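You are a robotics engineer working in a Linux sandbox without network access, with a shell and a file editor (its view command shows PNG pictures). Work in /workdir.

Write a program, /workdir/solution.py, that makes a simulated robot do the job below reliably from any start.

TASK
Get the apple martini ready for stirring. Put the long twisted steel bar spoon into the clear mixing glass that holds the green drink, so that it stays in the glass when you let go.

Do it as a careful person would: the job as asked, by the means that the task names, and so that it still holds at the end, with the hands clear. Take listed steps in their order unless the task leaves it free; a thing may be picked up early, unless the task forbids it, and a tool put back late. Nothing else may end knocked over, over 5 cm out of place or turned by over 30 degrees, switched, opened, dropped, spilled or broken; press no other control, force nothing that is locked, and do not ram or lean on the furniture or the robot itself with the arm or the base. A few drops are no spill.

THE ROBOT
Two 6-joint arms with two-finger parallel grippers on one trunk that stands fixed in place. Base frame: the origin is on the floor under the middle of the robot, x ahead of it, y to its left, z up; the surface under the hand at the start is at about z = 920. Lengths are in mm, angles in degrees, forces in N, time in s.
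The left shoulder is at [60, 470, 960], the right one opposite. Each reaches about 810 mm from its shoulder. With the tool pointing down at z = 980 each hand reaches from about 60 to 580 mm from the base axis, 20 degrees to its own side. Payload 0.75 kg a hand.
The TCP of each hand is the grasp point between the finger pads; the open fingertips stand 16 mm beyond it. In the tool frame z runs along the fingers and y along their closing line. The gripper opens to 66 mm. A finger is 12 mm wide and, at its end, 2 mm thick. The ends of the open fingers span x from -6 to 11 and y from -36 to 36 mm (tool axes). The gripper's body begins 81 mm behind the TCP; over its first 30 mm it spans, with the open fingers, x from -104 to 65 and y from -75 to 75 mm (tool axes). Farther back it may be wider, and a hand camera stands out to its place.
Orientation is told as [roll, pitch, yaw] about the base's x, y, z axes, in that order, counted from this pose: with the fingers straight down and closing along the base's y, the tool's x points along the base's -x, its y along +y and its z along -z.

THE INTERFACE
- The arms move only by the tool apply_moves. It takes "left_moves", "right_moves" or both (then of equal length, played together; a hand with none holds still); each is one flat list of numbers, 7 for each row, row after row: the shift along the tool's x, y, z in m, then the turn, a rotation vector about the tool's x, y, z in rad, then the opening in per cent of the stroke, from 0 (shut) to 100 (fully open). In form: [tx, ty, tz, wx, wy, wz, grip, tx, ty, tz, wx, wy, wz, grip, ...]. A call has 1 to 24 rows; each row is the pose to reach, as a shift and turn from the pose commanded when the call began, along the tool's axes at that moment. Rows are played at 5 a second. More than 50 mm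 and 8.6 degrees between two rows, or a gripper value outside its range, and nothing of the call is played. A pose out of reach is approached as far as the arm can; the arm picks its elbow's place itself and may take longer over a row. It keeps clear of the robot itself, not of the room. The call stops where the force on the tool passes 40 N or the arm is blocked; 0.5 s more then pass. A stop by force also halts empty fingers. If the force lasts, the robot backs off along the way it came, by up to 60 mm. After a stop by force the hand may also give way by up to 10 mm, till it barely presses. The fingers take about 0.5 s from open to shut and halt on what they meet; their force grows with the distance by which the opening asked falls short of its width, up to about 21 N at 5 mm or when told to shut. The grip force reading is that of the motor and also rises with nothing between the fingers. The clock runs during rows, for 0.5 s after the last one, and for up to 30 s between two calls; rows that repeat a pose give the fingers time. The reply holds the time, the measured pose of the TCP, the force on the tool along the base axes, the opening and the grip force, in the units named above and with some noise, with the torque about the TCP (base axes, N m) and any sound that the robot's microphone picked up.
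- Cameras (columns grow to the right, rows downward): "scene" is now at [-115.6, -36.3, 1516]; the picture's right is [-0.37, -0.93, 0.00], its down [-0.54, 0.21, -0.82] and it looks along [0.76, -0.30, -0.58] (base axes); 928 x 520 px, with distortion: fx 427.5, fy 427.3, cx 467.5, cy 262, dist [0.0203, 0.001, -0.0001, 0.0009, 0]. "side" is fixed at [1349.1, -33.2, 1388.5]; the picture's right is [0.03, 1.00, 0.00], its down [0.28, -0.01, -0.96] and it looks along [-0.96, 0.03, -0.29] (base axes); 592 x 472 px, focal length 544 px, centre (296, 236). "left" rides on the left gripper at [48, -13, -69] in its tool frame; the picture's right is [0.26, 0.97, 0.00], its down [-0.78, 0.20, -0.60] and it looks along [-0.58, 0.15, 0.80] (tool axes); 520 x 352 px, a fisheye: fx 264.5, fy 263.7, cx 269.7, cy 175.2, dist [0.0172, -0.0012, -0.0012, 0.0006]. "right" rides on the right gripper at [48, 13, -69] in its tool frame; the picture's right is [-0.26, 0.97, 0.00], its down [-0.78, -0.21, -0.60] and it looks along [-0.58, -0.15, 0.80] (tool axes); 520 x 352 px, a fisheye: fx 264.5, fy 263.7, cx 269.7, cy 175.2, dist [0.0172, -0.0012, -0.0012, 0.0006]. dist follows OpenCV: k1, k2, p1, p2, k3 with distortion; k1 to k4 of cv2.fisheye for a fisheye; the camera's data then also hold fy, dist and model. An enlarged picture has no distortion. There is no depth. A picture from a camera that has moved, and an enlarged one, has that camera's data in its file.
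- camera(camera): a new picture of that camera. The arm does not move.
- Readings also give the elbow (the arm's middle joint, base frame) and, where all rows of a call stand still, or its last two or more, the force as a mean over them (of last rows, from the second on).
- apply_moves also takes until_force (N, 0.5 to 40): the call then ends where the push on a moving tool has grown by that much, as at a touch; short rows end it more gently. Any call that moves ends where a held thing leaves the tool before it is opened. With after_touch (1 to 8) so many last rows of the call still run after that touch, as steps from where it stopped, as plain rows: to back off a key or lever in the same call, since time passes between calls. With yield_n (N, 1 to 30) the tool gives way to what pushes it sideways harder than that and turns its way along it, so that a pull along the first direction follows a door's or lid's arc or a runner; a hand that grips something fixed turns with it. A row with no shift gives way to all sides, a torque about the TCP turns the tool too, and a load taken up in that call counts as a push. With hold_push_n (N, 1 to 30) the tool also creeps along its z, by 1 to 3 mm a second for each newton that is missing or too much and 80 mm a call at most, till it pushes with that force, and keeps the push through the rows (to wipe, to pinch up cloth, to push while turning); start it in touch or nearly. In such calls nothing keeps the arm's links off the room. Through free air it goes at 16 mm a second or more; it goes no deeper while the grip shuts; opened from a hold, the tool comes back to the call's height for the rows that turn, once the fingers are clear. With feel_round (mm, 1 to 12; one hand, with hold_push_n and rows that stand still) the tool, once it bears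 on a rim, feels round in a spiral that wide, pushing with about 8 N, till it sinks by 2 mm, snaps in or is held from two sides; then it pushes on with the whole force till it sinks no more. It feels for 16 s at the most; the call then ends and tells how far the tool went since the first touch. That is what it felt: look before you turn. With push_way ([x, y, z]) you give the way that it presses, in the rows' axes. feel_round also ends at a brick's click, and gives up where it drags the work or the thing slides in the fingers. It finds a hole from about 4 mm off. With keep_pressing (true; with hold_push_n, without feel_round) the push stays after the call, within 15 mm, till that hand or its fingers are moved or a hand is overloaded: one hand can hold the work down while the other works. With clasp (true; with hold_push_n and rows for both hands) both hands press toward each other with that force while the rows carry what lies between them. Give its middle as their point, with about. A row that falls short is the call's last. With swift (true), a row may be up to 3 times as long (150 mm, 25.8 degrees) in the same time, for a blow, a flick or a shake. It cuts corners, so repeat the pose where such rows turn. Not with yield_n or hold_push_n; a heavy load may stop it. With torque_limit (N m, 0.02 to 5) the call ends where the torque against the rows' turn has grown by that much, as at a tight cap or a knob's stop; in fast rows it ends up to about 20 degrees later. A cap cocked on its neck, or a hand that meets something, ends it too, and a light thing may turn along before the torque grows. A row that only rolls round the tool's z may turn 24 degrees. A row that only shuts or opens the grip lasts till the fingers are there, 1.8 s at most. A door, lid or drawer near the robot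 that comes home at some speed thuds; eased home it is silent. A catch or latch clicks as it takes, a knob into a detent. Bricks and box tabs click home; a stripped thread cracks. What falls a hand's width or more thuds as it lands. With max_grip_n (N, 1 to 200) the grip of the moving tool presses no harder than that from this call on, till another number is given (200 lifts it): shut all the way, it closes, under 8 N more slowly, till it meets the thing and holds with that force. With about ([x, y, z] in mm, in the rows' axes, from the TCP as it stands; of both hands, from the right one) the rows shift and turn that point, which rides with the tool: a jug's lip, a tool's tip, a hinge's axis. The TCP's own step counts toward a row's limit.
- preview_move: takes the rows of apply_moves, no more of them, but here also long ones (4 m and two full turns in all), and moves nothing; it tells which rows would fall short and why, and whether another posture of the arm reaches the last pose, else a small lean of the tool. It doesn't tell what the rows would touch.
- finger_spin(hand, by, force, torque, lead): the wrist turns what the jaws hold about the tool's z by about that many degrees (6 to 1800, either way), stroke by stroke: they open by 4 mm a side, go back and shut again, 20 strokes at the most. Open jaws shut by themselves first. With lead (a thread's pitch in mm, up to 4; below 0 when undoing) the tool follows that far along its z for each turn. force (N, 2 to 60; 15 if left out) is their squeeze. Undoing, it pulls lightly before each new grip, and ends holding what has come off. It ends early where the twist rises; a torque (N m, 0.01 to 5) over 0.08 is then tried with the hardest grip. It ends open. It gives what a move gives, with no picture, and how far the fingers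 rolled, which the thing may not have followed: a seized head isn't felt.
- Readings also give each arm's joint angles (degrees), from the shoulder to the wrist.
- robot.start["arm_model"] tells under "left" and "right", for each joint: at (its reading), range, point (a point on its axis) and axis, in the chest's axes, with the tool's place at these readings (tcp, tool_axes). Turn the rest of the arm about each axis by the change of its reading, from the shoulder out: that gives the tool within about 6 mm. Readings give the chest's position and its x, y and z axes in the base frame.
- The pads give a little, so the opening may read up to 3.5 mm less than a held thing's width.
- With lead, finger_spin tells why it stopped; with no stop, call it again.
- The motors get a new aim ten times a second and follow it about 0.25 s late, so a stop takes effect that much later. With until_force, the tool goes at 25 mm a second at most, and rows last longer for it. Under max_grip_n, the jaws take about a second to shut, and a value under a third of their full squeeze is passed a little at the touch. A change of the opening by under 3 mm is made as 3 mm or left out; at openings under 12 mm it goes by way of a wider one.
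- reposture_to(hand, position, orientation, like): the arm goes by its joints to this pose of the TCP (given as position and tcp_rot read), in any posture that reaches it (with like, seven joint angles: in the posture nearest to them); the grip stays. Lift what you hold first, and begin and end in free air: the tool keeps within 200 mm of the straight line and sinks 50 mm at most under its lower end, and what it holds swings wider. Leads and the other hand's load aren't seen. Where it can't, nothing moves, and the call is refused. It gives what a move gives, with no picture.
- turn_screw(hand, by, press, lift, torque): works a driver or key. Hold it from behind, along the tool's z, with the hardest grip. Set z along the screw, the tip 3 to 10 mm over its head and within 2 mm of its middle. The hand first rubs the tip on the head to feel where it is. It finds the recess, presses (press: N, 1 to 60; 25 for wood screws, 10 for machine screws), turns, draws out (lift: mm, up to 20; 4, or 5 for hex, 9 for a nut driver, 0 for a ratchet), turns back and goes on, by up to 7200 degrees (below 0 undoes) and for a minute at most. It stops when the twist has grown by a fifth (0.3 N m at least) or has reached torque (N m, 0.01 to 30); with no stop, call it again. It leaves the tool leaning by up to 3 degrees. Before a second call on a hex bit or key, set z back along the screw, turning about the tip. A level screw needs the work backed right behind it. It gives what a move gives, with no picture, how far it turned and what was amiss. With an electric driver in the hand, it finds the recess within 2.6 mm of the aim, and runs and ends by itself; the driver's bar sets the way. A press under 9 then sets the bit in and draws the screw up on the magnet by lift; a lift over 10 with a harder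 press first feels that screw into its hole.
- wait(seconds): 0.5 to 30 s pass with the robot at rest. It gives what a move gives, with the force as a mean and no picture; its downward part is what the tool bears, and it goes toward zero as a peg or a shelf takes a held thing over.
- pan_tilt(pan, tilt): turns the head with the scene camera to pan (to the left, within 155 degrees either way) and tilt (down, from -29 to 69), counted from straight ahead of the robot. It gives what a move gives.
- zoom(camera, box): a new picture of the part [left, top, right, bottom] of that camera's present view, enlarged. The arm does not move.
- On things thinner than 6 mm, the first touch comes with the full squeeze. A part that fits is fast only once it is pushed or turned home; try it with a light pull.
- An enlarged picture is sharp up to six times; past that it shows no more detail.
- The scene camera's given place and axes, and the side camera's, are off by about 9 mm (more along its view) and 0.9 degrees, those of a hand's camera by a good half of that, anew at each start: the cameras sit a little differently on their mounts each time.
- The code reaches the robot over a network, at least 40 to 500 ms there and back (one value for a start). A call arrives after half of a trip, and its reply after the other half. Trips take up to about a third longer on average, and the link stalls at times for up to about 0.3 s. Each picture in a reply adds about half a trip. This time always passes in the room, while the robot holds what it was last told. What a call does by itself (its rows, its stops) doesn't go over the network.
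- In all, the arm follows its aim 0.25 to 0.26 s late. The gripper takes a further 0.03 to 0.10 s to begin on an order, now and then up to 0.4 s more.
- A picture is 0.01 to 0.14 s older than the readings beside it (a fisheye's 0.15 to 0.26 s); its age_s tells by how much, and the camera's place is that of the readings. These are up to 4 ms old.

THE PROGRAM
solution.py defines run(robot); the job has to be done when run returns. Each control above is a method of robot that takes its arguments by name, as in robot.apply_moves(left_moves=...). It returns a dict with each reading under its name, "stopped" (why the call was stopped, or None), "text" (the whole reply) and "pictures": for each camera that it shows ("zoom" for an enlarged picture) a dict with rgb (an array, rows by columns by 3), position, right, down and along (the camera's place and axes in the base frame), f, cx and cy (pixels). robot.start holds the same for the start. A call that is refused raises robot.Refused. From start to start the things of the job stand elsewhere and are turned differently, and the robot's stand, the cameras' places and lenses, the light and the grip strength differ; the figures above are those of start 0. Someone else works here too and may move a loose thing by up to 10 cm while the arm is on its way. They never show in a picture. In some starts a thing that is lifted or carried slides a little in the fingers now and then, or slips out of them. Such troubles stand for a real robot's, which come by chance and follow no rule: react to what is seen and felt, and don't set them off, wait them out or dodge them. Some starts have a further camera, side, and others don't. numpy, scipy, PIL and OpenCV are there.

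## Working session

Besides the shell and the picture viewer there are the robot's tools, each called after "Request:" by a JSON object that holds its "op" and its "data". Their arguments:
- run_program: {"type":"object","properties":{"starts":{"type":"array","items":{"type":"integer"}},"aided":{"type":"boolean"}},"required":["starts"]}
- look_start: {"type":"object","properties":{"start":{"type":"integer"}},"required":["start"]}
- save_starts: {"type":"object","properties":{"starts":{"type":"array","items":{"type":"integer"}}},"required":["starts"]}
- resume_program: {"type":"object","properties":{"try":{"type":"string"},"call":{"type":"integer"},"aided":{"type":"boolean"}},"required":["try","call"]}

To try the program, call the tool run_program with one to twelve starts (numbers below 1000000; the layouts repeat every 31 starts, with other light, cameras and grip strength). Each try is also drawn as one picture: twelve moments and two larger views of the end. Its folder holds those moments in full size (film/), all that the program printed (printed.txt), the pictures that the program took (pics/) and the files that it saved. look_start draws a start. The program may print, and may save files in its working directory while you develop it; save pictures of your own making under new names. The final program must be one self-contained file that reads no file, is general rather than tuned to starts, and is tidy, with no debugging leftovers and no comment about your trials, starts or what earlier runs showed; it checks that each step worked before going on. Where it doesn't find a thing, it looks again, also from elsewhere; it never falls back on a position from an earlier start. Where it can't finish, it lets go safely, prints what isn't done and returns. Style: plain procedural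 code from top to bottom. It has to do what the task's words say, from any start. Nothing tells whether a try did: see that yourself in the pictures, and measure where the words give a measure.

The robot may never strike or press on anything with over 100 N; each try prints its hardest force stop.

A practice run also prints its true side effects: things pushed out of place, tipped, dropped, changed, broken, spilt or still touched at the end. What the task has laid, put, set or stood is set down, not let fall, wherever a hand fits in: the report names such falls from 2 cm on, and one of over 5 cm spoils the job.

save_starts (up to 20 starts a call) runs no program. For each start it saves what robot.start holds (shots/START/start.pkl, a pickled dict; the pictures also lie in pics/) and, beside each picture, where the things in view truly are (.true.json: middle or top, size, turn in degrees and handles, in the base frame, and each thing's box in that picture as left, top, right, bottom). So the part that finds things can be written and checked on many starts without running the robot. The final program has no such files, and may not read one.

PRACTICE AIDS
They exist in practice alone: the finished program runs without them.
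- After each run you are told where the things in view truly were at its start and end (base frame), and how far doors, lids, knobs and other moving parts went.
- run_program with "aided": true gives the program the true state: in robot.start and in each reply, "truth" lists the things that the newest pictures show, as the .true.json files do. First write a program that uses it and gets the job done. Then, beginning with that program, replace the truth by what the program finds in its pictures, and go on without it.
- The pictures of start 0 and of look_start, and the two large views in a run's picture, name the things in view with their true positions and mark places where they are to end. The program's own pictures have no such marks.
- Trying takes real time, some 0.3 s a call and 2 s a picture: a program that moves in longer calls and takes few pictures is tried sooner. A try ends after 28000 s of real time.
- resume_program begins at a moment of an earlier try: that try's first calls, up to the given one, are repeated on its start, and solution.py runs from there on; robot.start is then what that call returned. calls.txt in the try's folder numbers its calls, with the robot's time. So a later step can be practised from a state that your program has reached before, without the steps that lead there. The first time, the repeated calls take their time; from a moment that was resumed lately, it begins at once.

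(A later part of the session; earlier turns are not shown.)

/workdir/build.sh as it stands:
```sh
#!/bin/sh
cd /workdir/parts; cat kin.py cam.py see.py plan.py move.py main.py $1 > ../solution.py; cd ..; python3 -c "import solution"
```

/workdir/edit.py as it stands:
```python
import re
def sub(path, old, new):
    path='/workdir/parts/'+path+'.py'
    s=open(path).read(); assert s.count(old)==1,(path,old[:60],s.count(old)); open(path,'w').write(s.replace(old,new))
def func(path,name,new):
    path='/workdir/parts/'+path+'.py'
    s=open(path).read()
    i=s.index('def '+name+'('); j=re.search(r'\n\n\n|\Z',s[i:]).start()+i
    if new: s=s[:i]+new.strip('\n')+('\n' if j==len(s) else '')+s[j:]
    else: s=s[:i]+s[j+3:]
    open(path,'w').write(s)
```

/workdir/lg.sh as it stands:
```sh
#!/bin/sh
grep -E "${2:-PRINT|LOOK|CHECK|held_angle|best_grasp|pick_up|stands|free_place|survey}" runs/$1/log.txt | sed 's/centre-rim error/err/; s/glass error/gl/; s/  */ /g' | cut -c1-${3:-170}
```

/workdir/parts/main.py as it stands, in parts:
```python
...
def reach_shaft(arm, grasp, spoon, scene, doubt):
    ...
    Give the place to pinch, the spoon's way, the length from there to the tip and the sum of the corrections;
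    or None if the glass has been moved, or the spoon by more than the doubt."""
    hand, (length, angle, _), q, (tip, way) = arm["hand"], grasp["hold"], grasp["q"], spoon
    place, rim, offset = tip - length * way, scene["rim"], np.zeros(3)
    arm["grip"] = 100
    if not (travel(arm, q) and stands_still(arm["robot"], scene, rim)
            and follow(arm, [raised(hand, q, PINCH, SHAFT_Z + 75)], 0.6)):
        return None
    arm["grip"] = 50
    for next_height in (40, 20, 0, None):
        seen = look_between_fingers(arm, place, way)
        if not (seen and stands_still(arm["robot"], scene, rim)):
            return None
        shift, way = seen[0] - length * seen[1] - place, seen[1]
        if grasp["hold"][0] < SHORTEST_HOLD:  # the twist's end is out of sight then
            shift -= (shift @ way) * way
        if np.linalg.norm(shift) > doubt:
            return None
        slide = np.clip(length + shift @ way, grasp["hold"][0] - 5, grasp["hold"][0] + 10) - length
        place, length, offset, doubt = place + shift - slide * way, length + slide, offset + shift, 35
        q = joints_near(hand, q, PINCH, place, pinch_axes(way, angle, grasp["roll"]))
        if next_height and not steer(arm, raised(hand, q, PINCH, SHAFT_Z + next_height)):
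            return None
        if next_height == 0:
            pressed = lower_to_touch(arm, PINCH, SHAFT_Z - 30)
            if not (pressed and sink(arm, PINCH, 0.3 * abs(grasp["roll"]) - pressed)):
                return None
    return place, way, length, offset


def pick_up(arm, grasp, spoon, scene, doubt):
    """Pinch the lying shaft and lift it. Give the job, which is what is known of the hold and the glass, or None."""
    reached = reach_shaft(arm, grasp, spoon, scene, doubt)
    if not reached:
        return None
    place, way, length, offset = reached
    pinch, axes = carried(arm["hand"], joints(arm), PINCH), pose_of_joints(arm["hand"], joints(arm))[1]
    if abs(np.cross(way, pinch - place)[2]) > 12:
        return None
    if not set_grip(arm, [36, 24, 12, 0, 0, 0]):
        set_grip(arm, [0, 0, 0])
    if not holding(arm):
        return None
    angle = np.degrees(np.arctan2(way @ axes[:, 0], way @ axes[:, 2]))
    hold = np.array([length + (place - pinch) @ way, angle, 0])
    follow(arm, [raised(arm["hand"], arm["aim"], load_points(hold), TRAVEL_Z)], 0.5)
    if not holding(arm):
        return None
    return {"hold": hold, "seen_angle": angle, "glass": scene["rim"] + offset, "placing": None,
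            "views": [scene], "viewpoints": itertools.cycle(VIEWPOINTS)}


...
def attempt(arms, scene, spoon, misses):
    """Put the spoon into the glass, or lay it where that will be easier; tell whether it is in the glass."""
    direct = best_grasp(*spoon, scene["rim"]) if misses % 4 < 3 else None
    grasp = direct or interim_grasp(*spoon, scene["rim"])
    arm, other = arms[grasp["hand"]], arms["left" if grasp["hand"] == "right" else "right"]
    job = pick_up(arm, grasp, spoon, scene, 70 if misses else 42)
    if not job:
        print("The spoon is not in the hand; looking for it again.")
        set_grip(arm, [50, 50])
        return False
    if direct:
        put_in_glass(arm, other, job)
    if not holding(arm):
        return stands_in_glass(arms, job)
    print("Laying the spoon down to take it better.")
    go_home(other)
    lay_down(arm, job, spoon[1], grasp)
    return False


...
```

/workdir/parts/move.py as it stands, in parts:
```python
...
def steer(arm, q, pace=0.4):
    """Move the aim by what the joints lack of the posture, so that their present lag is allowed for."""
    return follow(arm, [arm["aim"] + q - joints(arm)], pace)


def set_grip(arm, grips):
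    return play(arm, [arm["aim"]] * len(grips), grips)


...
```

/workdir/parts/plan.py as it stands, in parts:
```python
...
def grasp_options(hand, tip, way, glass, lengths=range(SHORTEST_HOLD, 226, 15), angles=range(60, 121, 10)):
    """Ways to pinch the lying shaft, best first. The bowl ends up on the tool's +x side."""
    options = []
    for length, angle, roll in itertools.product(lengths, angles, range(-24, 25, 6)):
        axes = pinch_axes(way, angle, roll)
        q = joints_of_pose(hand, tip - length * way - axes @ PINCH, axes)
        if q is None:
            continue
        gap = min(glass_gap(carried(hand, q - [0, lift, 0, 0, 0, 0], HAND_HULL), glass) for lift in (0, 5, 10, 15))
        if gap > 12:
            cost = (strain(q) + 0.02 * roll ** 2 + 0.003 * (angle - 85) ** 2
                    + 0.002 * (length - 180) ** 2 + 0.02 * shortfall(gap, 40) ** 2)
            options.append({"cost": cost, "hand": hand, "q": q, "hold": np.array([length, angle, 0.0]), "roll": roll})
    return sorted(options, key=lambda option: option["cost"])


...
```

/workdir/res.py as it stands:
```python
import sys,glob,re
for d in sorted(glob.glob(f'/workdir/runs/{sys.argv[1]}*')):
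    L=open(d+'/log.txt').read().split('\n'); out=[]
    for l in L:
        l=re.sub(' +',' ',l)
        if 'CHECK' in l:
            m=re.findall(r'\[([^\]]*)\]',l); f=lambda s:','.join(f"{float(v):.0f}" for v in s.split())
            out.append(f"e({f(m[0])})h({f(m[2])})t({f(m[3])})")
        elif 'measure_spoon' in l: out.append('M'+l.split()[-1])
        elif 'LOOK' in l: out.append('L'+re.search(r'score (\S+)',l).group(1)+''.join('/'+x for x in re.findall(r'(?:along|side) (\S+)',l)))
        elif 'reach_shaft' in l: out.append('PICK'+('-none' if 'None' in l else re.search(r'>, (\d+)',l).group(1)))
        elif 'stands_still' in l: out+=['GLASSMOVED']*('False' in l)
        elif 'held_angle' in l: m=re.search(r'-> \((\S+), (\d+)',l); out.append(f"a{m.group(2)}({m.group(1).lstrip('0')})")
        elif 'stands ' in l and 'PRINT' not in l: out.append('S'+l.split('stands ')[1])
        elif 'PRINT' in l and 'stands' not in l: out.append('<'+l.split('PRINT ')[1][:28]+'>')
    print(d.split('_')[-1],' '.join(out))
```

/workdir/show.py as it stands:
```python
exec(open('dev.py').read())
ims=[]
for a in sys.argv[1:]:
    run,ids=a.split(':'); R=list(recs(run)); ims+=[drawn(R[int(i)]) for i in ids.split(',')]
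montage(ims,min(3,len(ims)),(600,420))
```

Request:
{"op": "run_program", "data": {"starts": [50,51,52,53,54,55,56,58,59,60,61,62], "aided": true}}

```text
start 50: the program ran to its end; ended at 85 s after 75 calls; force stops 0; side effects: none; picture: runs/013_start50/film.png
truly, at the start (base frame, mm): bar spoon middle [504.0, -164.0, 932.0], turned 133.0 degrees; mixing glass middle [466.0, 61.0, 985.0], turned -51.0 degrees; ice tongs middle [608.0, -465.0, 931.0], turned -87.0 degrees; measuring jug middle [670.0, 373.0, 974.0], turned -78.0 degrees
truly, at the end (base frame, mm): bar spoon middle [465.0, 95.0, 1047.0], turned -81.0 degrees; mixing glass middle [466.0, 61.0, 985.0], turned -51.0 degrees; measuring jug middle [670.0, 373.0, 974.0], turned -78.0 degrees
The bar spoon stands in the mixing glass.
calls 75 time 82.1

start 51: the program ran to its end; ended at 90 s after 91 calls; force stops 0; side effects: none; picture: runs/013_start51/film.png
truly, at the start (base frame, mm): bar spoon middle [391.0, -287.0, 932.0], turned 140.0 degrees; mixing glass middle [399.0, 25.0, 985.0], turned -142.0 degrees; ice tongs middle [558.0, -465.0, 931.0], turned -87.0 degrees; measuring jug middle [620.0, 373.0, 974.0], turned -78.0 degrees; lemon half middle [615.0, 676.0, 932.0], turned -90.0 degrees; lemon half middle [585.0, 727.0, 932.0], turned 50.0 degrees
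truly, at the end (base frame, mm): bar spoon middle [428.0, 42.0, 1047.0], turned -148.0 degrees; mixing glass middle [399.0, 25.0, 985.0], turned -142.0 degrees
The spoon is not in the hand; looking for it again.
The bar spoon stands in the mixing glass.
calls 91 time 88.4

start 52: the program ran to its end; ended at 91 s after 76 calls; force stops 0; side effects: none; picture: runs/013_start52/film.png
truly, at the start (base frame, mm): bar spoon middle [358.0, 82.0, 932.0], turned -121.0 degrees; mixing glass middle [507.0, -44.0, 985.0], turned -90.0 degrees; ice tongs middle [608.0, -415.0, 931.0], turned -87.0 degrees; measuring jug middle [670.0, 423.0, 974.0], turned -78.0 degrees
truly, at the end (base frame, mm): bar spoon middle [497.0, -76.0, 1047.0], turned 65.0 degrees; mixing glass middle [507.0, -44.0, 985.0], turned -90.0 degrees; measuring teaspoon middle [599.0, 235.0, 923.0], turned -81.0 degrees; ice tongs middle [608.0, -415.0, 931.0], turned -87.0 degrees
The bar spoon stands in the mixing glass.
calls 76 time 85.8

start 53: the program ran to its end; ended at 132 s after 100 calls; force stops 0; side effects: none; picture: runs/013_start53/film.png
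truly, at the start (base frame, mm): bar spoon middle [452.0, 165.0, 932.0], turned -79.0 degrees; mixing glass middle [538.0, -58.0, 985.0], turned 82.0 degrees; ice tongs middle [608.0, -415.0, 931.0], turned -87.0 degrees; measuring jug middle [670.0, 423.0, 974.0], turned -78.0 degrees
truly, at the end (base frame, mm): bar spoon middle [572.0, -55.0, 1047.0], turned -175.0 degrees; mixing glass middle [538.0, -58.0, 985.0], turned 82.0 degrees; measuring teaspoon middle [599.0, 235.0, 923.0], turned -81.0 degrees; ice tongs middle [608.0, -415.0, 931.0], turned -87.0 degrees; measuring tablespoon middle [682.0, 226.0, 925.0], turned -86.0 degrees; measuring jug middle [670.0, 423.0, 974.0], turned -78.0 degrees
A move stopped early: stopped in row 10 (left hand): the held thing left the tool; the commanded pose is now the measured one
The spoon is not in the hand; looking for it again.
The bar spoon stands in the mixing glass.
calls 100 time 127.7

start 54: the program ran to its end; ended at 83 s after 76 calls; force stops 0; side effects: none; picture: runs/013_start54/film.png
truly, at the start (base frame, mm): bar spoon middle [416.0, 127.0, 932.0], turned -170.0 degrees; mixing glass middle [482.0, -10.0, 985.0], turned -156.0 degrees; ice tongs middle [608.0, -365.0, 931.0], turned -87.0 degrees; measuring jug middle [670.0, 473.0, 974.0], turned -78.0 degrees; measuring teaspoon middle [599.0, 285.0, 923.0], turned -81.0 degrees
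truly, at the end (base frame, mm): bar spoon middle [503.0, -37.0, 1047.0], turned 128.0 degrees; mixing glass middle [482.0, -10.0, 985.0], turned -156.0 degrees; measuring teaspoon middle [599.0, 285.0, 923.0], turned -81.0 degrees; ice tongs middle [608.0, -365.0, 931.0], turned -87.0 degrees; measuring tablespoon middle [682.0, 276.0, 925.0], turned -86.0 degrees; measuring jug middle [670.0, 473.0, 974.0], turned -78.0 degrees
The bar spoon stands in the mixing glass.
calls 76 time 78.3

start 55: the program ran to its end; ended at 75 s after 78 calls; force stops 0; side effects: none; picture: runs/013_start55/film.png
truly, at the start (base frame, mm): bar spoon middle [426.0, -180.0, 932.0], turned 130.0 degrees; mixing glass middle [444.0, 34.0, 985.0], turned 156.0 degrees; ice tongs middle [558.0, -465.0, 931.0], turned -87.0 degrees; measuring jug middle [620.0, 373.0, 974.0], turned -78.0 degrees; lemon half middle [615.0, 676.0, 932.0], turned -90.0 degrees; lemon half middle [585.0, 727.0, 932.0], turned 50.0 degrees
truly, at the end (base frame, mm): bar spoon middle [465.0, 61.0, 1047.0], turned -124.0 degrees; mixing glass middle [444.0, 34.0, 985.0], turned 156.0 degrees; measuring jug middle [620.0, 373.0, 974.0], turned -78.0 degrees; measuring teaspoon middle [549.0, 185.0, 923.0], turned -81.0 degrees
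The bar spoon stands in the mixing glass.
calls 78 time 72.8

start 56: the program ran to its end; ended at 90 s after 75 calls; force stops 0; side effects: none; picture: runs/013_start56/film.png
truly, at the start (base frame, mm): bar spoon middle [403.0, -165.0, 932.0], turned 159.0 degrees; mixing glass middle [409.0, 96.0, 985.0], turned -14.0 degrees; ice tongs middle [558.0, -365.0, 931.0], turned -87.0 degrees; measuring jug middle [620.0, 473.0, 974.0], turned -78.0 degrees; measuring teaspoon middle [549.0, 285.0, 923.0], turned -81.0 degrees
truly, at the end (base frame, mm): bar spoon middle [425.0, 127.0, 1047.0], turned -116.0 degrees; mixing glass middle [409.0, 96.0, 985.0], turned -14.0 degrees; measuring teaspoon middle [549.0, 285.0, 923.0], turned -81.0 degrees; measuring jug middle [620.0, 473.0, 974.0], turned -78.0 degrees
The bar spoon stands in the mixing glass.
calls 75 time 84.4

start 58: the program ran to its end; ended at 126 s after 95 calls; force stops 0; side effects: none; picture: runs/013_start58/film.png
truly, at the start (base frame, mm): bar spoon middle [258.0, -93.0, 932.0], turned -82.0 degrees; mixing glass middle [470.0, -7.0, 985.0], turned 42.0 degrees; ice tongs middle [558.0, -465.0, 931.0], turned -87.0 degrees; measuring jug middle [620.0, 373.0, 974.0], turned -78.0 degrees; lemon half middle [615.0, 676.0, 932.0], turned -90.0 degrees; lemon half middle [585.0, 727.0, 932.0], turned 50.0 degrees
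truly, at the end (base frame, mm): bar spoon middle [492.0, 19.0, 1047.0], turned -130.0 degrees; mixing glass middle [470.0, -7.0, 985.0], turned 42.0 degrees; measuring jug middle [620.0, 373.0, 974.0], turned -78.0 degrees; measuring teaspoon middle [549.0, 185.0, 923.0], turned -81.0 degrees; ice tongs middle [558.0, -465.0, 931.0], turned -87.0 degrees
The spoon is not in the hand; looking for it again.
The bar spoon stands in the mixing glass.
calls 95 time 119.4

start 59: the program ran to its end; ended at 98 s after 82 calls; force stops 0; side effects: none; picture: runs/013_start59/film.png
truly, at the start (base frame, mm): bar spoon middle [378.0, -141.0, 932.0], turned 100.0 degrees; mixing glass middle [484.0, 78.0, 985.0], turned -72.0 degrees; ice tongs middle [608.0, -415.0, 931.0], turned -87.0 degrees; measuring jug middle [670.0, 423.0, 974.0], turned -78.0 degrees
truly, at the end (base frame, mm): bar spoon middle [470.0, 110.0, 1047.0], turned -85.0 degrees; mixing glass middle [483.0, 78.0, 985.0], turned -71.0 degrees; measuring jug middle [670.0, 423.0, 974.0], turned -78.0 degrees; measuring teaspoon middle [599.0, 235.0, 923.0], turned -81.0 degrees; ice tongs middle [608.0, -415.0, 931.0], turned -87.0 degrees
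The bar spoon stands in the mixing glass.
calls 82 time 92.7

start 60: the program ran to its end; ended at 88 s after 72 calls; force stops 0; side effects: none; picture: runs/013_start60/film.png
truly, at the start (base frame, mm): bar spoon middle [313.0, -299.0, 932.0], turned 98.0 degrees; mixing glass middle [465.0, -99.0, 985.0], turned 5.0 degrees; measuring jug middle [620.0, 423.0, 974.0], turned -78.0 degrees; ice tongs middle [558.0, -415.0, 931.0], turned -87.0 degrees; measuring teaspoon middle [549.0, 235.0, 923.0], turned -81.0 degrees
truly, at the end (base frame, mm): bar spoon middle [494.0, -80.0, 1047.0], turned -142.0 degrees; mixing glass middle [465.0, -99.0, 985.0], turned 5.0 degrees; ice tongs middle [558.0, -415.0, 931.0], turned -87.0 degrees; measuring teaspoon middle [549.0, 235.0, 923.0], turned -81.0 degrees; measuring tablespoon middle [633.0, 226.0, 925.0], turned -86.0 degrees
The spoon has turned in the fingers.
The bar spoon stands in the mixing glass.
calls 72 time 82.7

start 61: the program ran to its end; ended at 108 s after 94 calls; force stops 0; side effects: none; picture: runs/013_start61/film.png
truly, at the start (base frame, mm): bar spoon middle [333.0, -93.0, 932.0], turned -97.0 degrees; mixing glass middle [505.0, 47.0, 985.0], turned 132.0 degrees; ice tongs middle [608.0, -465.0, 931.0], turned -87.0 degrees; measuring jug middle [670.0, 373.0, 974.0], turned -78.0 degrees
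truly, at the end (base frame, mm): bar spoon middle [511.0, 81.0, 1047.0], turned -100.0 degrees; mixing glass middle [505.0, 47.0, 985.0], turned 132.0 degrees; measuring jug middle [670.0, 373.0, 974.0], turned -78.0 degrees; measuring teaspoon middle [599.0, 185.0, 923.0], turned -81.0 degrees; ice tongs middle [608.0, -465.0, 931.0], turned -87.0 degrees
The spoon is not in the hand; looking for it again.
The bar spoon stands in the mixing glass.
calls 94 time 105.0

start 62: the program ran to its end; ended at 287 s after 252 calls; force stops 0; side effects: none; picture: runs/013_start62/film.png
truly, at the start (base frame, mm): bar spoon middle [522.0, 65.0, 932.0], turned -171.0 degrees; mixing glass middle [485.0, -98.0, 985.0], turned 115.0 degrees; ice tongs middle [608.0, -415.0, 931.0], turned -87.0 degrees; measuring jug middle [670.0, 423.0, 974.0], turned -78.0 degrees
truly, at the end (base frame, mm): bar spoon middle [470.0, -129.0, 1047.0], turned 58.0 degrees; mixing glass middle [485.0, -98.0, 985.0], turned 115.0 degrees; measuring teaspoon middle [599.0, 235.0, 923.0], turned -81.0 degrees; ice tongs middle [608.0, -415.0, 931.0], turned -87.0 degrees; measuring tablespoon middle [682.0, 226.0, 925.0], turned -86.0 degrees
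A move stopped early: stopped in row 12 (left hand): the held thing left the tool; the commanded pose is now the measured one
The spoon is not in the hand; looking for it again.
The spoon is not in the hand; looking for it again.
The spoon is not in the hand; looking for it again.
The spoon is not in the hand; looking for it again.
Laying the spoon down to take it better.
The spoon is not in the hand; looking for it again.
The spoon is not in the hand; looking for it again.
The bar spoon stands in the mixing glass.
calls 252 time 284.9
```

```bash
cd /workdir && python3 res.py 013; ./lg.sh 013_start62 "survey|best_grasp|LOOK|reach_shaft|lower_to|PRINT" 150 | awk '!(/best_grasp/ && $2==last){print} {last=$2}'
```

```text
start50 L79/-16/-7 L67/2/-7 L62/8/-7 L46/16/-8 PICK190 a78(.81) a82(.70) M2 e(-3,-3,1)h(207,75,1)t(17,17,44) a82(.56) M2 e(-0,-4,-1)h(204,75,2)t(2,-3,35) a86(.55) M1 e(1,-2,-1)h(205,75,3)t(6,-10,-94) STrue [43 25 84]
start51 L83/-12/41 L29/55/9 PICK-none <The spoon is not in the hand> L80/-8/3 L77/3/3 L56/-1/3 L45/7/3 PICK189 a74(.97) a70(.85) M2 e(0,1,2)h(180,69,2)t(2,27,53) a74(.85) M2 e(-3,0,2)h(180,69,2)t(-7,2,42) a70(.91) M2 e(-2,1,-4)h(186,67,-0)t(-2,-5,-102) STrue [92 52 71]
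start52 L101/-12/-0 L95/-19/-0 L69/-15/-0 L56/-9/0 PICK185 a78(1.00) a74(.84) M2 e(-0,-5,0)h(181,75,-1)t(8,-4,51) a78(.75) M2 e(4,1,2)h(179,74,-1)t(12,14,-80) STrue [43 85 1]
start53 L88/13/-1 L79/12/3 L66/8/5 L60/2/5 PICK179 <A move stopped early: stoppe> <The spoon is not in the hand> L94/6/-2 L81/1/2 L69/-1/4 L58/-2/5 PICK175 a82(.75) a82(.42) M2 e(5,-2,0)h(178,80,4)t(2,-4,36) a50(.43) M2 e(-2,-3,-4)h(182,78,7)t(-7,1,-101) STrue [76 33 55]
start54 L49/4/-0 L42/7/-2 L33/7/-3 L29/11/-4 PICK190 a86(.72) a82(.66) M2 e(14,-2,-3)h(184,85,0)t(-15,4,54) a82(.66) M2 e(15,-4,0)h(181,86,1)t(1,-6,25) a82(.46) M2 e(3,-1,-4)h(188,84,2)t(-17,10,-101) STrue [54 60 57]
start55 L55/-5/1 L56/9/2 L57/7/2 L51/17/1 PICK190 a78(.68) a74(.55) M2 e(2,-2,-2)h(192,75,2)t(-4,22,52) a74(.49) M2 e(-0,-2,-1)h(187,75,2)t(-6,2,38) a78(.47) M2 e(2,1,-2)h(189,74,1)t(-2,-8,-97) STrue [72 43 77]
start56 L78/2/6 L71/-3/6 L58/-4/6 L55/-1/5 PICK177 a82(.80) a82(.66) M2 e(9,2,2)h(180,78,-3)t(15,-0,41) a82(.57) M2 e(9,4,5)h(176,78,-4)t(1,2,37) a82(.59) M2 e(0,0,-4)h(187,77,-4)t(-12,-12,-104) STrue [59 65 95]
start58 L77/-37/3 L40/-7/8 PICK-none <The spoon is not in the hand> L84/-20/10 L58/-18/7 L58/-18/6 L37/-15/5 PICK179 a78(.89) a78(.70) M2 e(-6,0,2)h(195,77,2)t(-1,14,30) a78(.74) M2 e(-3,1,-0)h(196,78,3)t(-0,-0,37) a78(.65) M1 e(-4,1,0)h(200,77,3)t(-9,-6,-98) STrue [69 38 65]
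start59 L90/14/6 L74/6/5 L61/14/3 L58/12/2 PICK181 a82(.69) a86(.54) M1 e(2,-12,1)h(168,78,-1)t(-2,2,55) M1 e(1,-12,1)h(168,78,-1)t(-2,3,54) a86(.31) M2 e(-4,0,1)h(170,83,-5)t(0,-14,-90) STrue [30 14 71]
start60 L77/-7/-4 L62/5/-3 L60/-1/-2 L52/-0/-2 PICK184 a54(.91) <The spoon has turned in the > a54(.69) M2 e(1,2,2)h(197,54,-2)t(8,-2,29) a58(.80) M2 e(-0,3,-3)h(202,54,-2)t(-11,-12,-99) STrue [67 18 78]
start61 L87/-4/-2 L56/-29/-0 PICK-none <The spoon is not in the hand> L68/-14/0 L66/-14/1 L56/-13/0 L47/-6/1 PICK183 a78(.88) a78(.83) M2 e(3,4,1)h(191,79,1)t(-4,6,33) a78(.84) M0 e(4,6,2)h(191,79,1)t(2,-11,-94) STrue [35 34 82]
start62 L57/-2/21 L22/-15/13 L38/6/9 L34/7/9 PICK190 <A move stopped early: stoppe> <The spoon is not in the hand> L47/7/14 L32/-30/14 PICK-none <The spoon is not in the hand> L61/-4/15 L17 PICK-none <The spoon is not in the hand> L61/2/15 L22/-20/12 L18 PICK-none <The spoon is not in the hand> L47/7/13 L28/7/9 L42/8/7 L32/11/8 PICK179 <Laying the spoon down to tak> a106(.58) L86/-3/25 L81/-12/21 L53/-9/18 L28/-63/11 PICK-none <The spoon is not in the hand> L91/-11/26 L69/-8/20 L55/-8/18 L33/-71/12 PICK-none <The spoon is not in the hand> L87/-10/25 L73/-11/20 L61/-10/17 L29/-11/15 PICK175 a70(.95) a70(.85) M2 e(4,-1,1)h(206,76,-1)t(-2,-37,17) a70(.90) a70(.77) M2 e(5,-5,3)h(203,77,-2)t(-4,-1,43) a74(.58) M2 e(2,-4,-2)h(208,77,-1)t(4,12,-102) STrue [28 11]
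 1.2 #5 survey -> ([ 456. -92. 1050.], ([360.7 43.6 932. ], <-170.3|-0>))
 5.5 #7 best_grasp -> {cost=5.91 hand=left q=[-39.6 49.1 37.1 -0.1 78.2 -50.4] hold=[180. 100. 0.] roll=12}
 12.0 #11 LOOK pic 6 score 57 err along -2 side 21 yaw -4
 14.7 #14 LOOK pic 8 score 22 err along -15 side 13 yaw -3
 16.9 #17 LOOK pic 10 score 38 err along 6 side 9 yaw -3
 20.2 #21 lower_to_touch -> 9.60
 21.0 #23 LOOK pic 12 score 34 err along 7 side 9 yaw -3
 21.0 #24 reach_shaft -> ([568.9 63.4 932. ], <-174.1|0>, 190.00, [ 20.9 -11.7 0. ])
 27.2 #26 PRINT A move stopped early: stopped in row 12 (left hand): the held thing left the tool; the commanded pose is now the measured one
 27.2 #26 PRINT The spoon is not in the hand; looking for it again.
 34.0 #33 survey -> ([ 456. -91. 1050.], ([393.7 14.8 932. ], <-162.8|-0>))
 38.2 #35 best_grasp -> {cost=12.22 hand=left q=[-36.7 46.2 45.1 -6.1 63.5 -54.5] hold=[180. 100. 0.] roll=24}
 44.6 #39 LOOK pic 20 score 47 err along 7 side 14 yaw -3
 47.2 #42 LOOK pic 22 score 32 err along -30 side 14 yaw -3
 47.2 #43 reach_shaft -> None
 47.2 #43 PRINT The spoon is not in the hand; looking for it again.
 55.4 #50 survey -> ([ 456. -92. 1050.], ([393.7 14.7 932. ], <-162.8|-0>))
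 59.7 #52 best_grasp -> {cost=12.22 hand=left q=[-36.7 46.2 45.1 -6.1 63.5 -54.6] hold=[180. 100. 0.] roll=24}
 66.1 #56 LOOK pic 30 score 61 err along -4 side 15 yaw -2
 68.5 #59 LOOK pic 32 score 17 
 68.5 #59 reach_shaft -> None
 68.5 #59 PRINT The spoon is not in the hand; looking for it again.
 76.5 #66 survey -> ([ 456. -91. 1050.], ([394.2 14.8 932. ], <-162.8|-0>))
 80.8 #68 best_grasp -> {cost=12.23 hand=left q=[-36.7 46.3 45. -6.1 63.5 -54.6] hold=[180. 100. 0.] roll=24}
 87.2 #72 LOOK pic 39 score 61 err along 2 side 15 yaw -3
 89.4 #75 LOOK pic 41 score 22 err along -20 side 12 yaw -2
 91.5 #78 LOOK pic 43 score 18 
 91.5 #78 reach_shaft -> None
 91.5 #78 PRINT The spoon is not in the hand; looking for it again.
 99.8 #85 survey -> ([ 456. -91. 1050.], ([400.7 15.7 932. ], <-162.7|-0>))
 110.7 #91 LOOK pic 50 score 47 err along 7 side 13 yaw -4
 113.0 #94 LOOK pic 52 score 28 err along 7 side 9 yaw -4
 115.0 #97 LOOK pic 54 score 42 err along 8 side 7 yaw -4
 119.6 #102 lower_to_touch -> 9.06
 120.4 #104 LOOK pic 56 score 32 err along 11 side 8 yaw -4
 120.4 #105 reach_shaft -> ([591.7 55.5 932. ], <-167.4|0>, 179.01, [ 20.1 -13.4 0. ])
 128.1 #107 PRINT Laying the spoon down to take it better.
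 128.1 #108 best_grasp -> {cost=0.07 hand=left q=[-37.1 39.5 54.1 1. 96.4 5.6] hold=[180. 80. 0.] roll=0}
 145.6 #115 lower_to_touch -> 11.04
 155.8 #124 survey -> ([ 456. -91. 1050.], ([313.1 283.1 932. ], <139.2|0>))
 160.4 #126 best_grasp -> {cost=0.07 hand=left q=[-38.2 37.8 57.1 0.4 95.1 2.6] hold=[180. 80. 0.] roll=0}
 165.6 #130 LOOK pic 65 score 86 err along -3 side 25 yaw -4
 168.0 #133 LOOK pic 67 score 81 err along -12 side 21 yaw -4
 170.1 #136 LOOK pic 69 score 53 err along -9 side 18 yaw -4
 175.7 #143 lower_to_touch -> 13.21
 176.5 #145 LOOK pic 71 score 28 err along -63 side 11 yaw -2
 176.5 #146 reach_shaft -> None
 176.5 #146 PRINT The spoon is not in the hand; looking for it again.
 184.0 #153 survey -> ([ 456. -92. 1050.], ([313.4 282.7 932. ], <139.2|0>))
 188.5 #155 best_grasp -> {cost=0.07 hand=left q=[-38.2 37.9 56.9 0.4 95.2 2.6] hold=[180. 80. 0.] roll=0}
 193.8 #159 LOOK pic 79 score 91 err along -11 side 26 yaw -4
 196.1 #162 LOOK pic 81 score 69 err along -8 side 20 yaw -4
 198.0 #165 LOOK pic 83 score 55 err along -8 side 18 yaw -4
 203.8 #172 lower_to_touch -> 13.73
 204.6 #174 LOOK pic 85 score 33 err along -71 side 12 yaw -1
 204.6 #175 reach_shaft -> None
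 204.6 #175 PRINT The spoon is not in the hand; looking for it again.
 212.0 #182 survey -> ([ 456. -91. 1050.], ([313.2 283.1 932. ], <139.2|0>))
 216.3 #184 best_grasp -> {cost=0.07 hand=left q=[-38.2 37.8 57.1 0.5 95.1 2.6] hold=[180. 80. 0.] roll=0}
 221.6 #188 LOOK pic 93 score 87 err along -10 side 25 yaw -4
 223.9 #191 LOOK pic 95 score 73 err along -11 side 20 yaw -4
 225.9 #194 LOOK pic 97 score 61 err along -10 side 17 yaw -4
 230.7 #200 lower_to_touch -> 9.18
 231.7 #202 LOOK pic 99 score 29 err along -11 side 15 yaw -4
 231.7 #203 reach_shaft -> ([469.1 154.8 932. ], <135.0|0>, 175.48, [ 22.8 -13.9 0. ])
 269.8 #236 lower_to_touch -> 8.55
 284.9 #252 PRINT The bar spoon stands in the mixing glass.
```

```bash
cd /workdir && python3 show.py 013_start62:30,32,43,69,71,85
```

```text
(no output)
```

View /workdir/v/a.png

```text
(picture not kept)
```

```bash
cd /workdir && python3 - <<'EOF'
from edit import *
sub('main','''    arm["grip"] = 50
    for next_height in (40, 20, 0, None):
''','''    for next_height in (40, 20, 0, None):
''')
sub('main','''        if next_height and not steer(''','''        arm["grip"] = 100 if next_height == 40 else 72
        if next_height and not steer(''')
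sub('main','0.3 * abs(grasp["roll"])','0.4 * abs(grasp["roll"])')
sub('main','pinch - place)[2]) > 12','pinch - place)[2]) > 18')
sub('main','[36, 24, 12, 0, 0, 0]','[54, 38, 24, 12, 0, 0, 0]')
sub('main','set_grip(arm, [50, 50])','set_grip(arm, [72, 72])')
EOF
./lg.sh 013_start59 "find_rim|find_bowl|measure" 110 | tail -22 | head -18; ./lg.sh 013_start61 "find_rim|find_bowl|measure" 110 | tail -7
```

```text
 52.6 #42 find_bowl (pic22) -> (0.75, [ 477.8 96.5 1101.5])
 52.6 #42 find_bowl (pic23) -> (0.73, [ 474.2 96.3 1107.7])
 52.6 #42 measure_spoon -> 1
 58.4 #45 find_rim (pic25) -> (0.95, [ 498. 100. 1050.])
 58.4 #46 find_rim (pic26) -> (0.91, [ 504.7 45.3 1050. ])
 58.4 #47 find_rim (pic27) -> (0.88, [ 504.7 45.3 1050. ])
 58.4 #48 find_rim (pic28) -> (0.91, [ 504.7 45.3 1050. ])
 58.4 #50 find_bowl (pic29) -> (0.77, [ 482.6 96. 1102. ])
 58.4 #50 find_bowl (pic30) -> (0.59, [ 480.1 94.9 1104.4])
 58.4 #50 measure_spoon -> 1
 67.8 #55 find_rim (pic32) -> (0.35, [ 498. 97. 1050.])
 67.8 #56 find_rim (pic33) -> (0.74, [ 503.7 46.3 1050. ])
 67.8 #58 find_bowl (pic34) -> (0.66, [488.4 78.8 956. ])
 67.8 #58 find_bowl (pic35) -> (0.40, [480.8 77.9 948.7])
 67.8 #58 measure_spoon -> 2
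 92.7 #73 find_rim (pic38) -> (0.93, [ 498. 99. 1050.])
 92.7 #74 find_rim (pic39) -> (0.77, [ 503.7 47.1 1050. ])
 92.7 #75 find_rim (pic40) -> (0.73, [ 503.7 47.1 1050. ])
 81.3 #71 find_rim (pic41) -> (0.84, [ 493.6 50.6 1050. ])
 81.3 #73 measure_spoon -> 0
 105.0 #87 find_rim (pic46) -> (0.94, [ 496. 50. 1050.])
 105.0 #88 find_rim (pic47) -> (0.87, [ 487. 50.7 1050. ])
 105.0 #89 find_rim (pic48) -> (0.84, [ 489. 48.7 1050. ])
 105.0 #90 find_rim (pic49) -> (0.88, [ 487. 50.7 1050. ])
 105.0 #91 find_rim (pic50) -> (0.91, [ 502. 42.7 1050. ])
```

```bash
cd /workdir && python3 show.py 013_start59:22,23,34 013_start61:38,41,42; grep -E "find_rim|find_twist" runs/013_start61/log.txt | awk '$1>80 && $1<82' | sed 's/  */ /g' | cut -c1-70
```

```text
 81.3 #70 find_rim (pic40) -> (0.77, [ 495. 48. 1050.])
 81.3 #71 find_rim (pic41) -> (0.84, [ 493.6 50.6 1050. ])
 81.3 #73 find_twist (pic42) -> {score=2.22 ends=[[ 460.2 34.3 1030.5]
 81.3 #73 find_twist (pic42) -> {score=3.17 ends=[[ 504.4 104.5 1182.7
 81.3 #73 find_twist (pic42) -> {score=6.61 ends=[[ 499. 103.5 1185.8]
 81.3 #73 find_twist (pic42) -> {score=9.90 ends=[[ 493. 102.8 1190.3]
 81.3 #73 find_twist (pic42) -> {score=8.63 ends=[[ 486.3 101.4 1192. 
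 81.3 #73 find_twist (pic42) -> {score=2.53 ends=[[ 551.9 9. 1015.3] [
 81.3 #73 find_twist (pic42) -> {score=5.01 ends=[[ 553.2 63.7 1001.6]
 81.3 #73 find_twist (pic43) -> {score=3.89 ends=[[ 488.4 82.2 1191.9]
 81.3 #73 find_twist (pic43) -> {score=5.71 ends=[[ 488.5 88.9 1194.8]
 81.3 #73 find_twist (pic43) -> {score=9.86 ends=[[ 489. 96.2 1197. ] 
 81.3 #73 find_twist (pic43) -> {score=14.71 ends=[[ 493.5 72.7 1092.8
 81.3 #73 find_twist (pic43) -> {score=11.34 ends=[[ 490. 112.8 1199.1
 81.3 #73 find_twist (pic43) -> {score=4.81 ends=[[ 490.6 116.9 1190.3
 81.3 #73 find_twist (pic43) -> {score=6.17 ends=[[ 489.9 99.1 1154.9]
```

View /workdir/v/a.png

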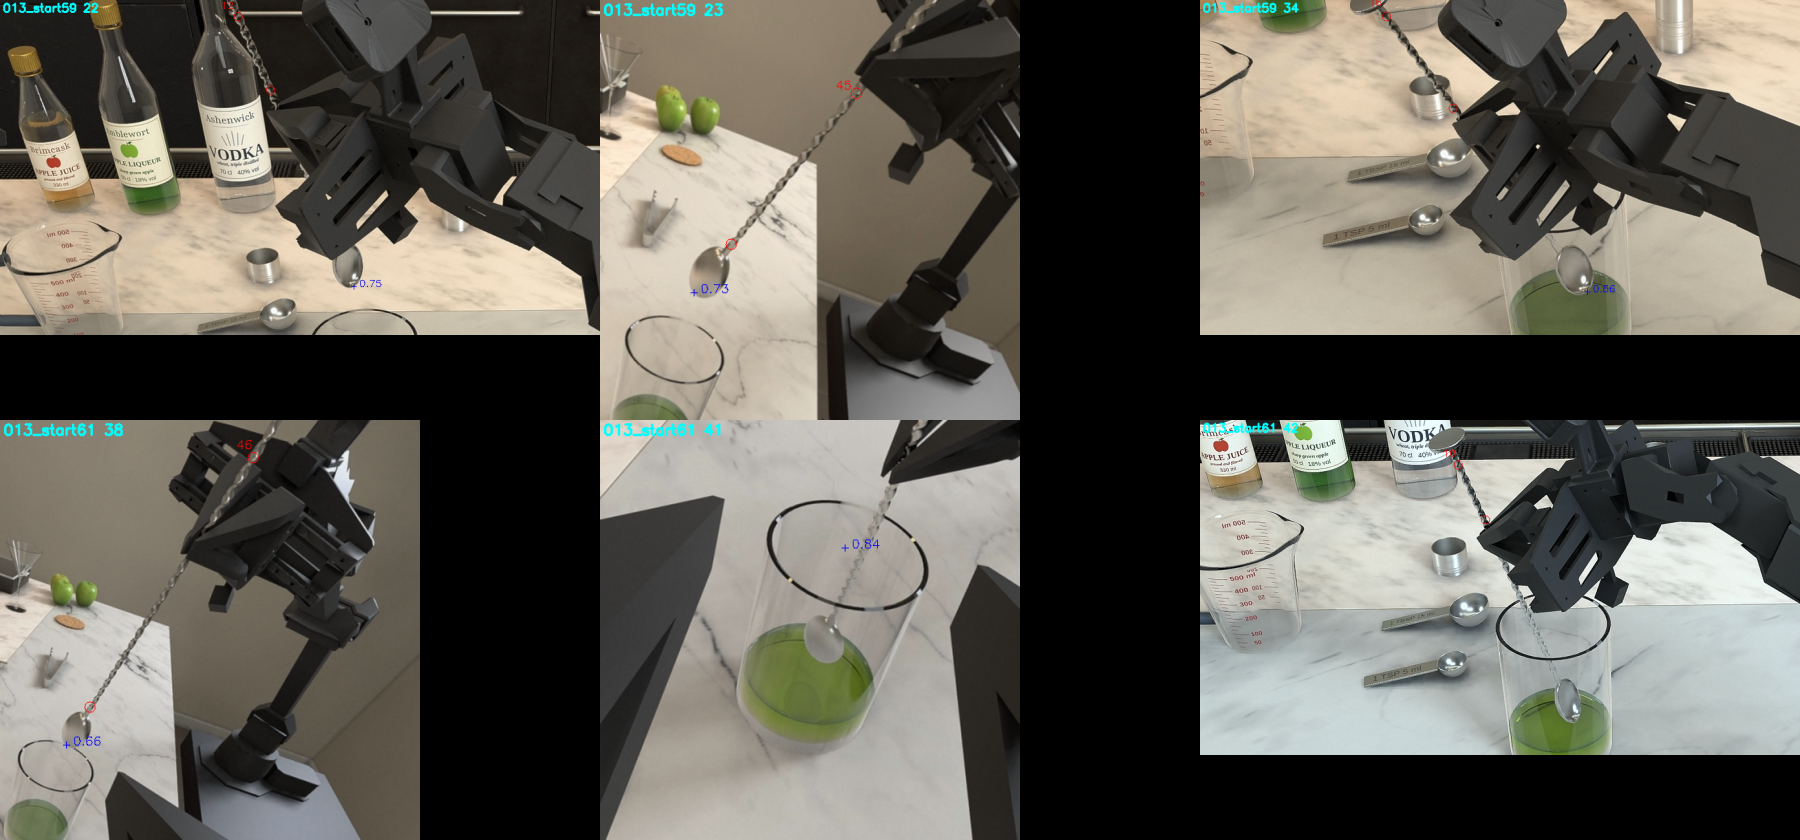

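```bash
cd /workdir && python3 - <<'EOF'
from edit import *
sub('plan','0.002 * (length - 180) ** 2','0.002 * (length - 190) ** 2')
sub('main','grasp["hold"][0] - 5, grasp["hold"][0] + 10','grasp["hold"][0] - 6, grasp["hold"][0] + 6')
EOF
./build.sh trace.py
```

```text
(no output)
```

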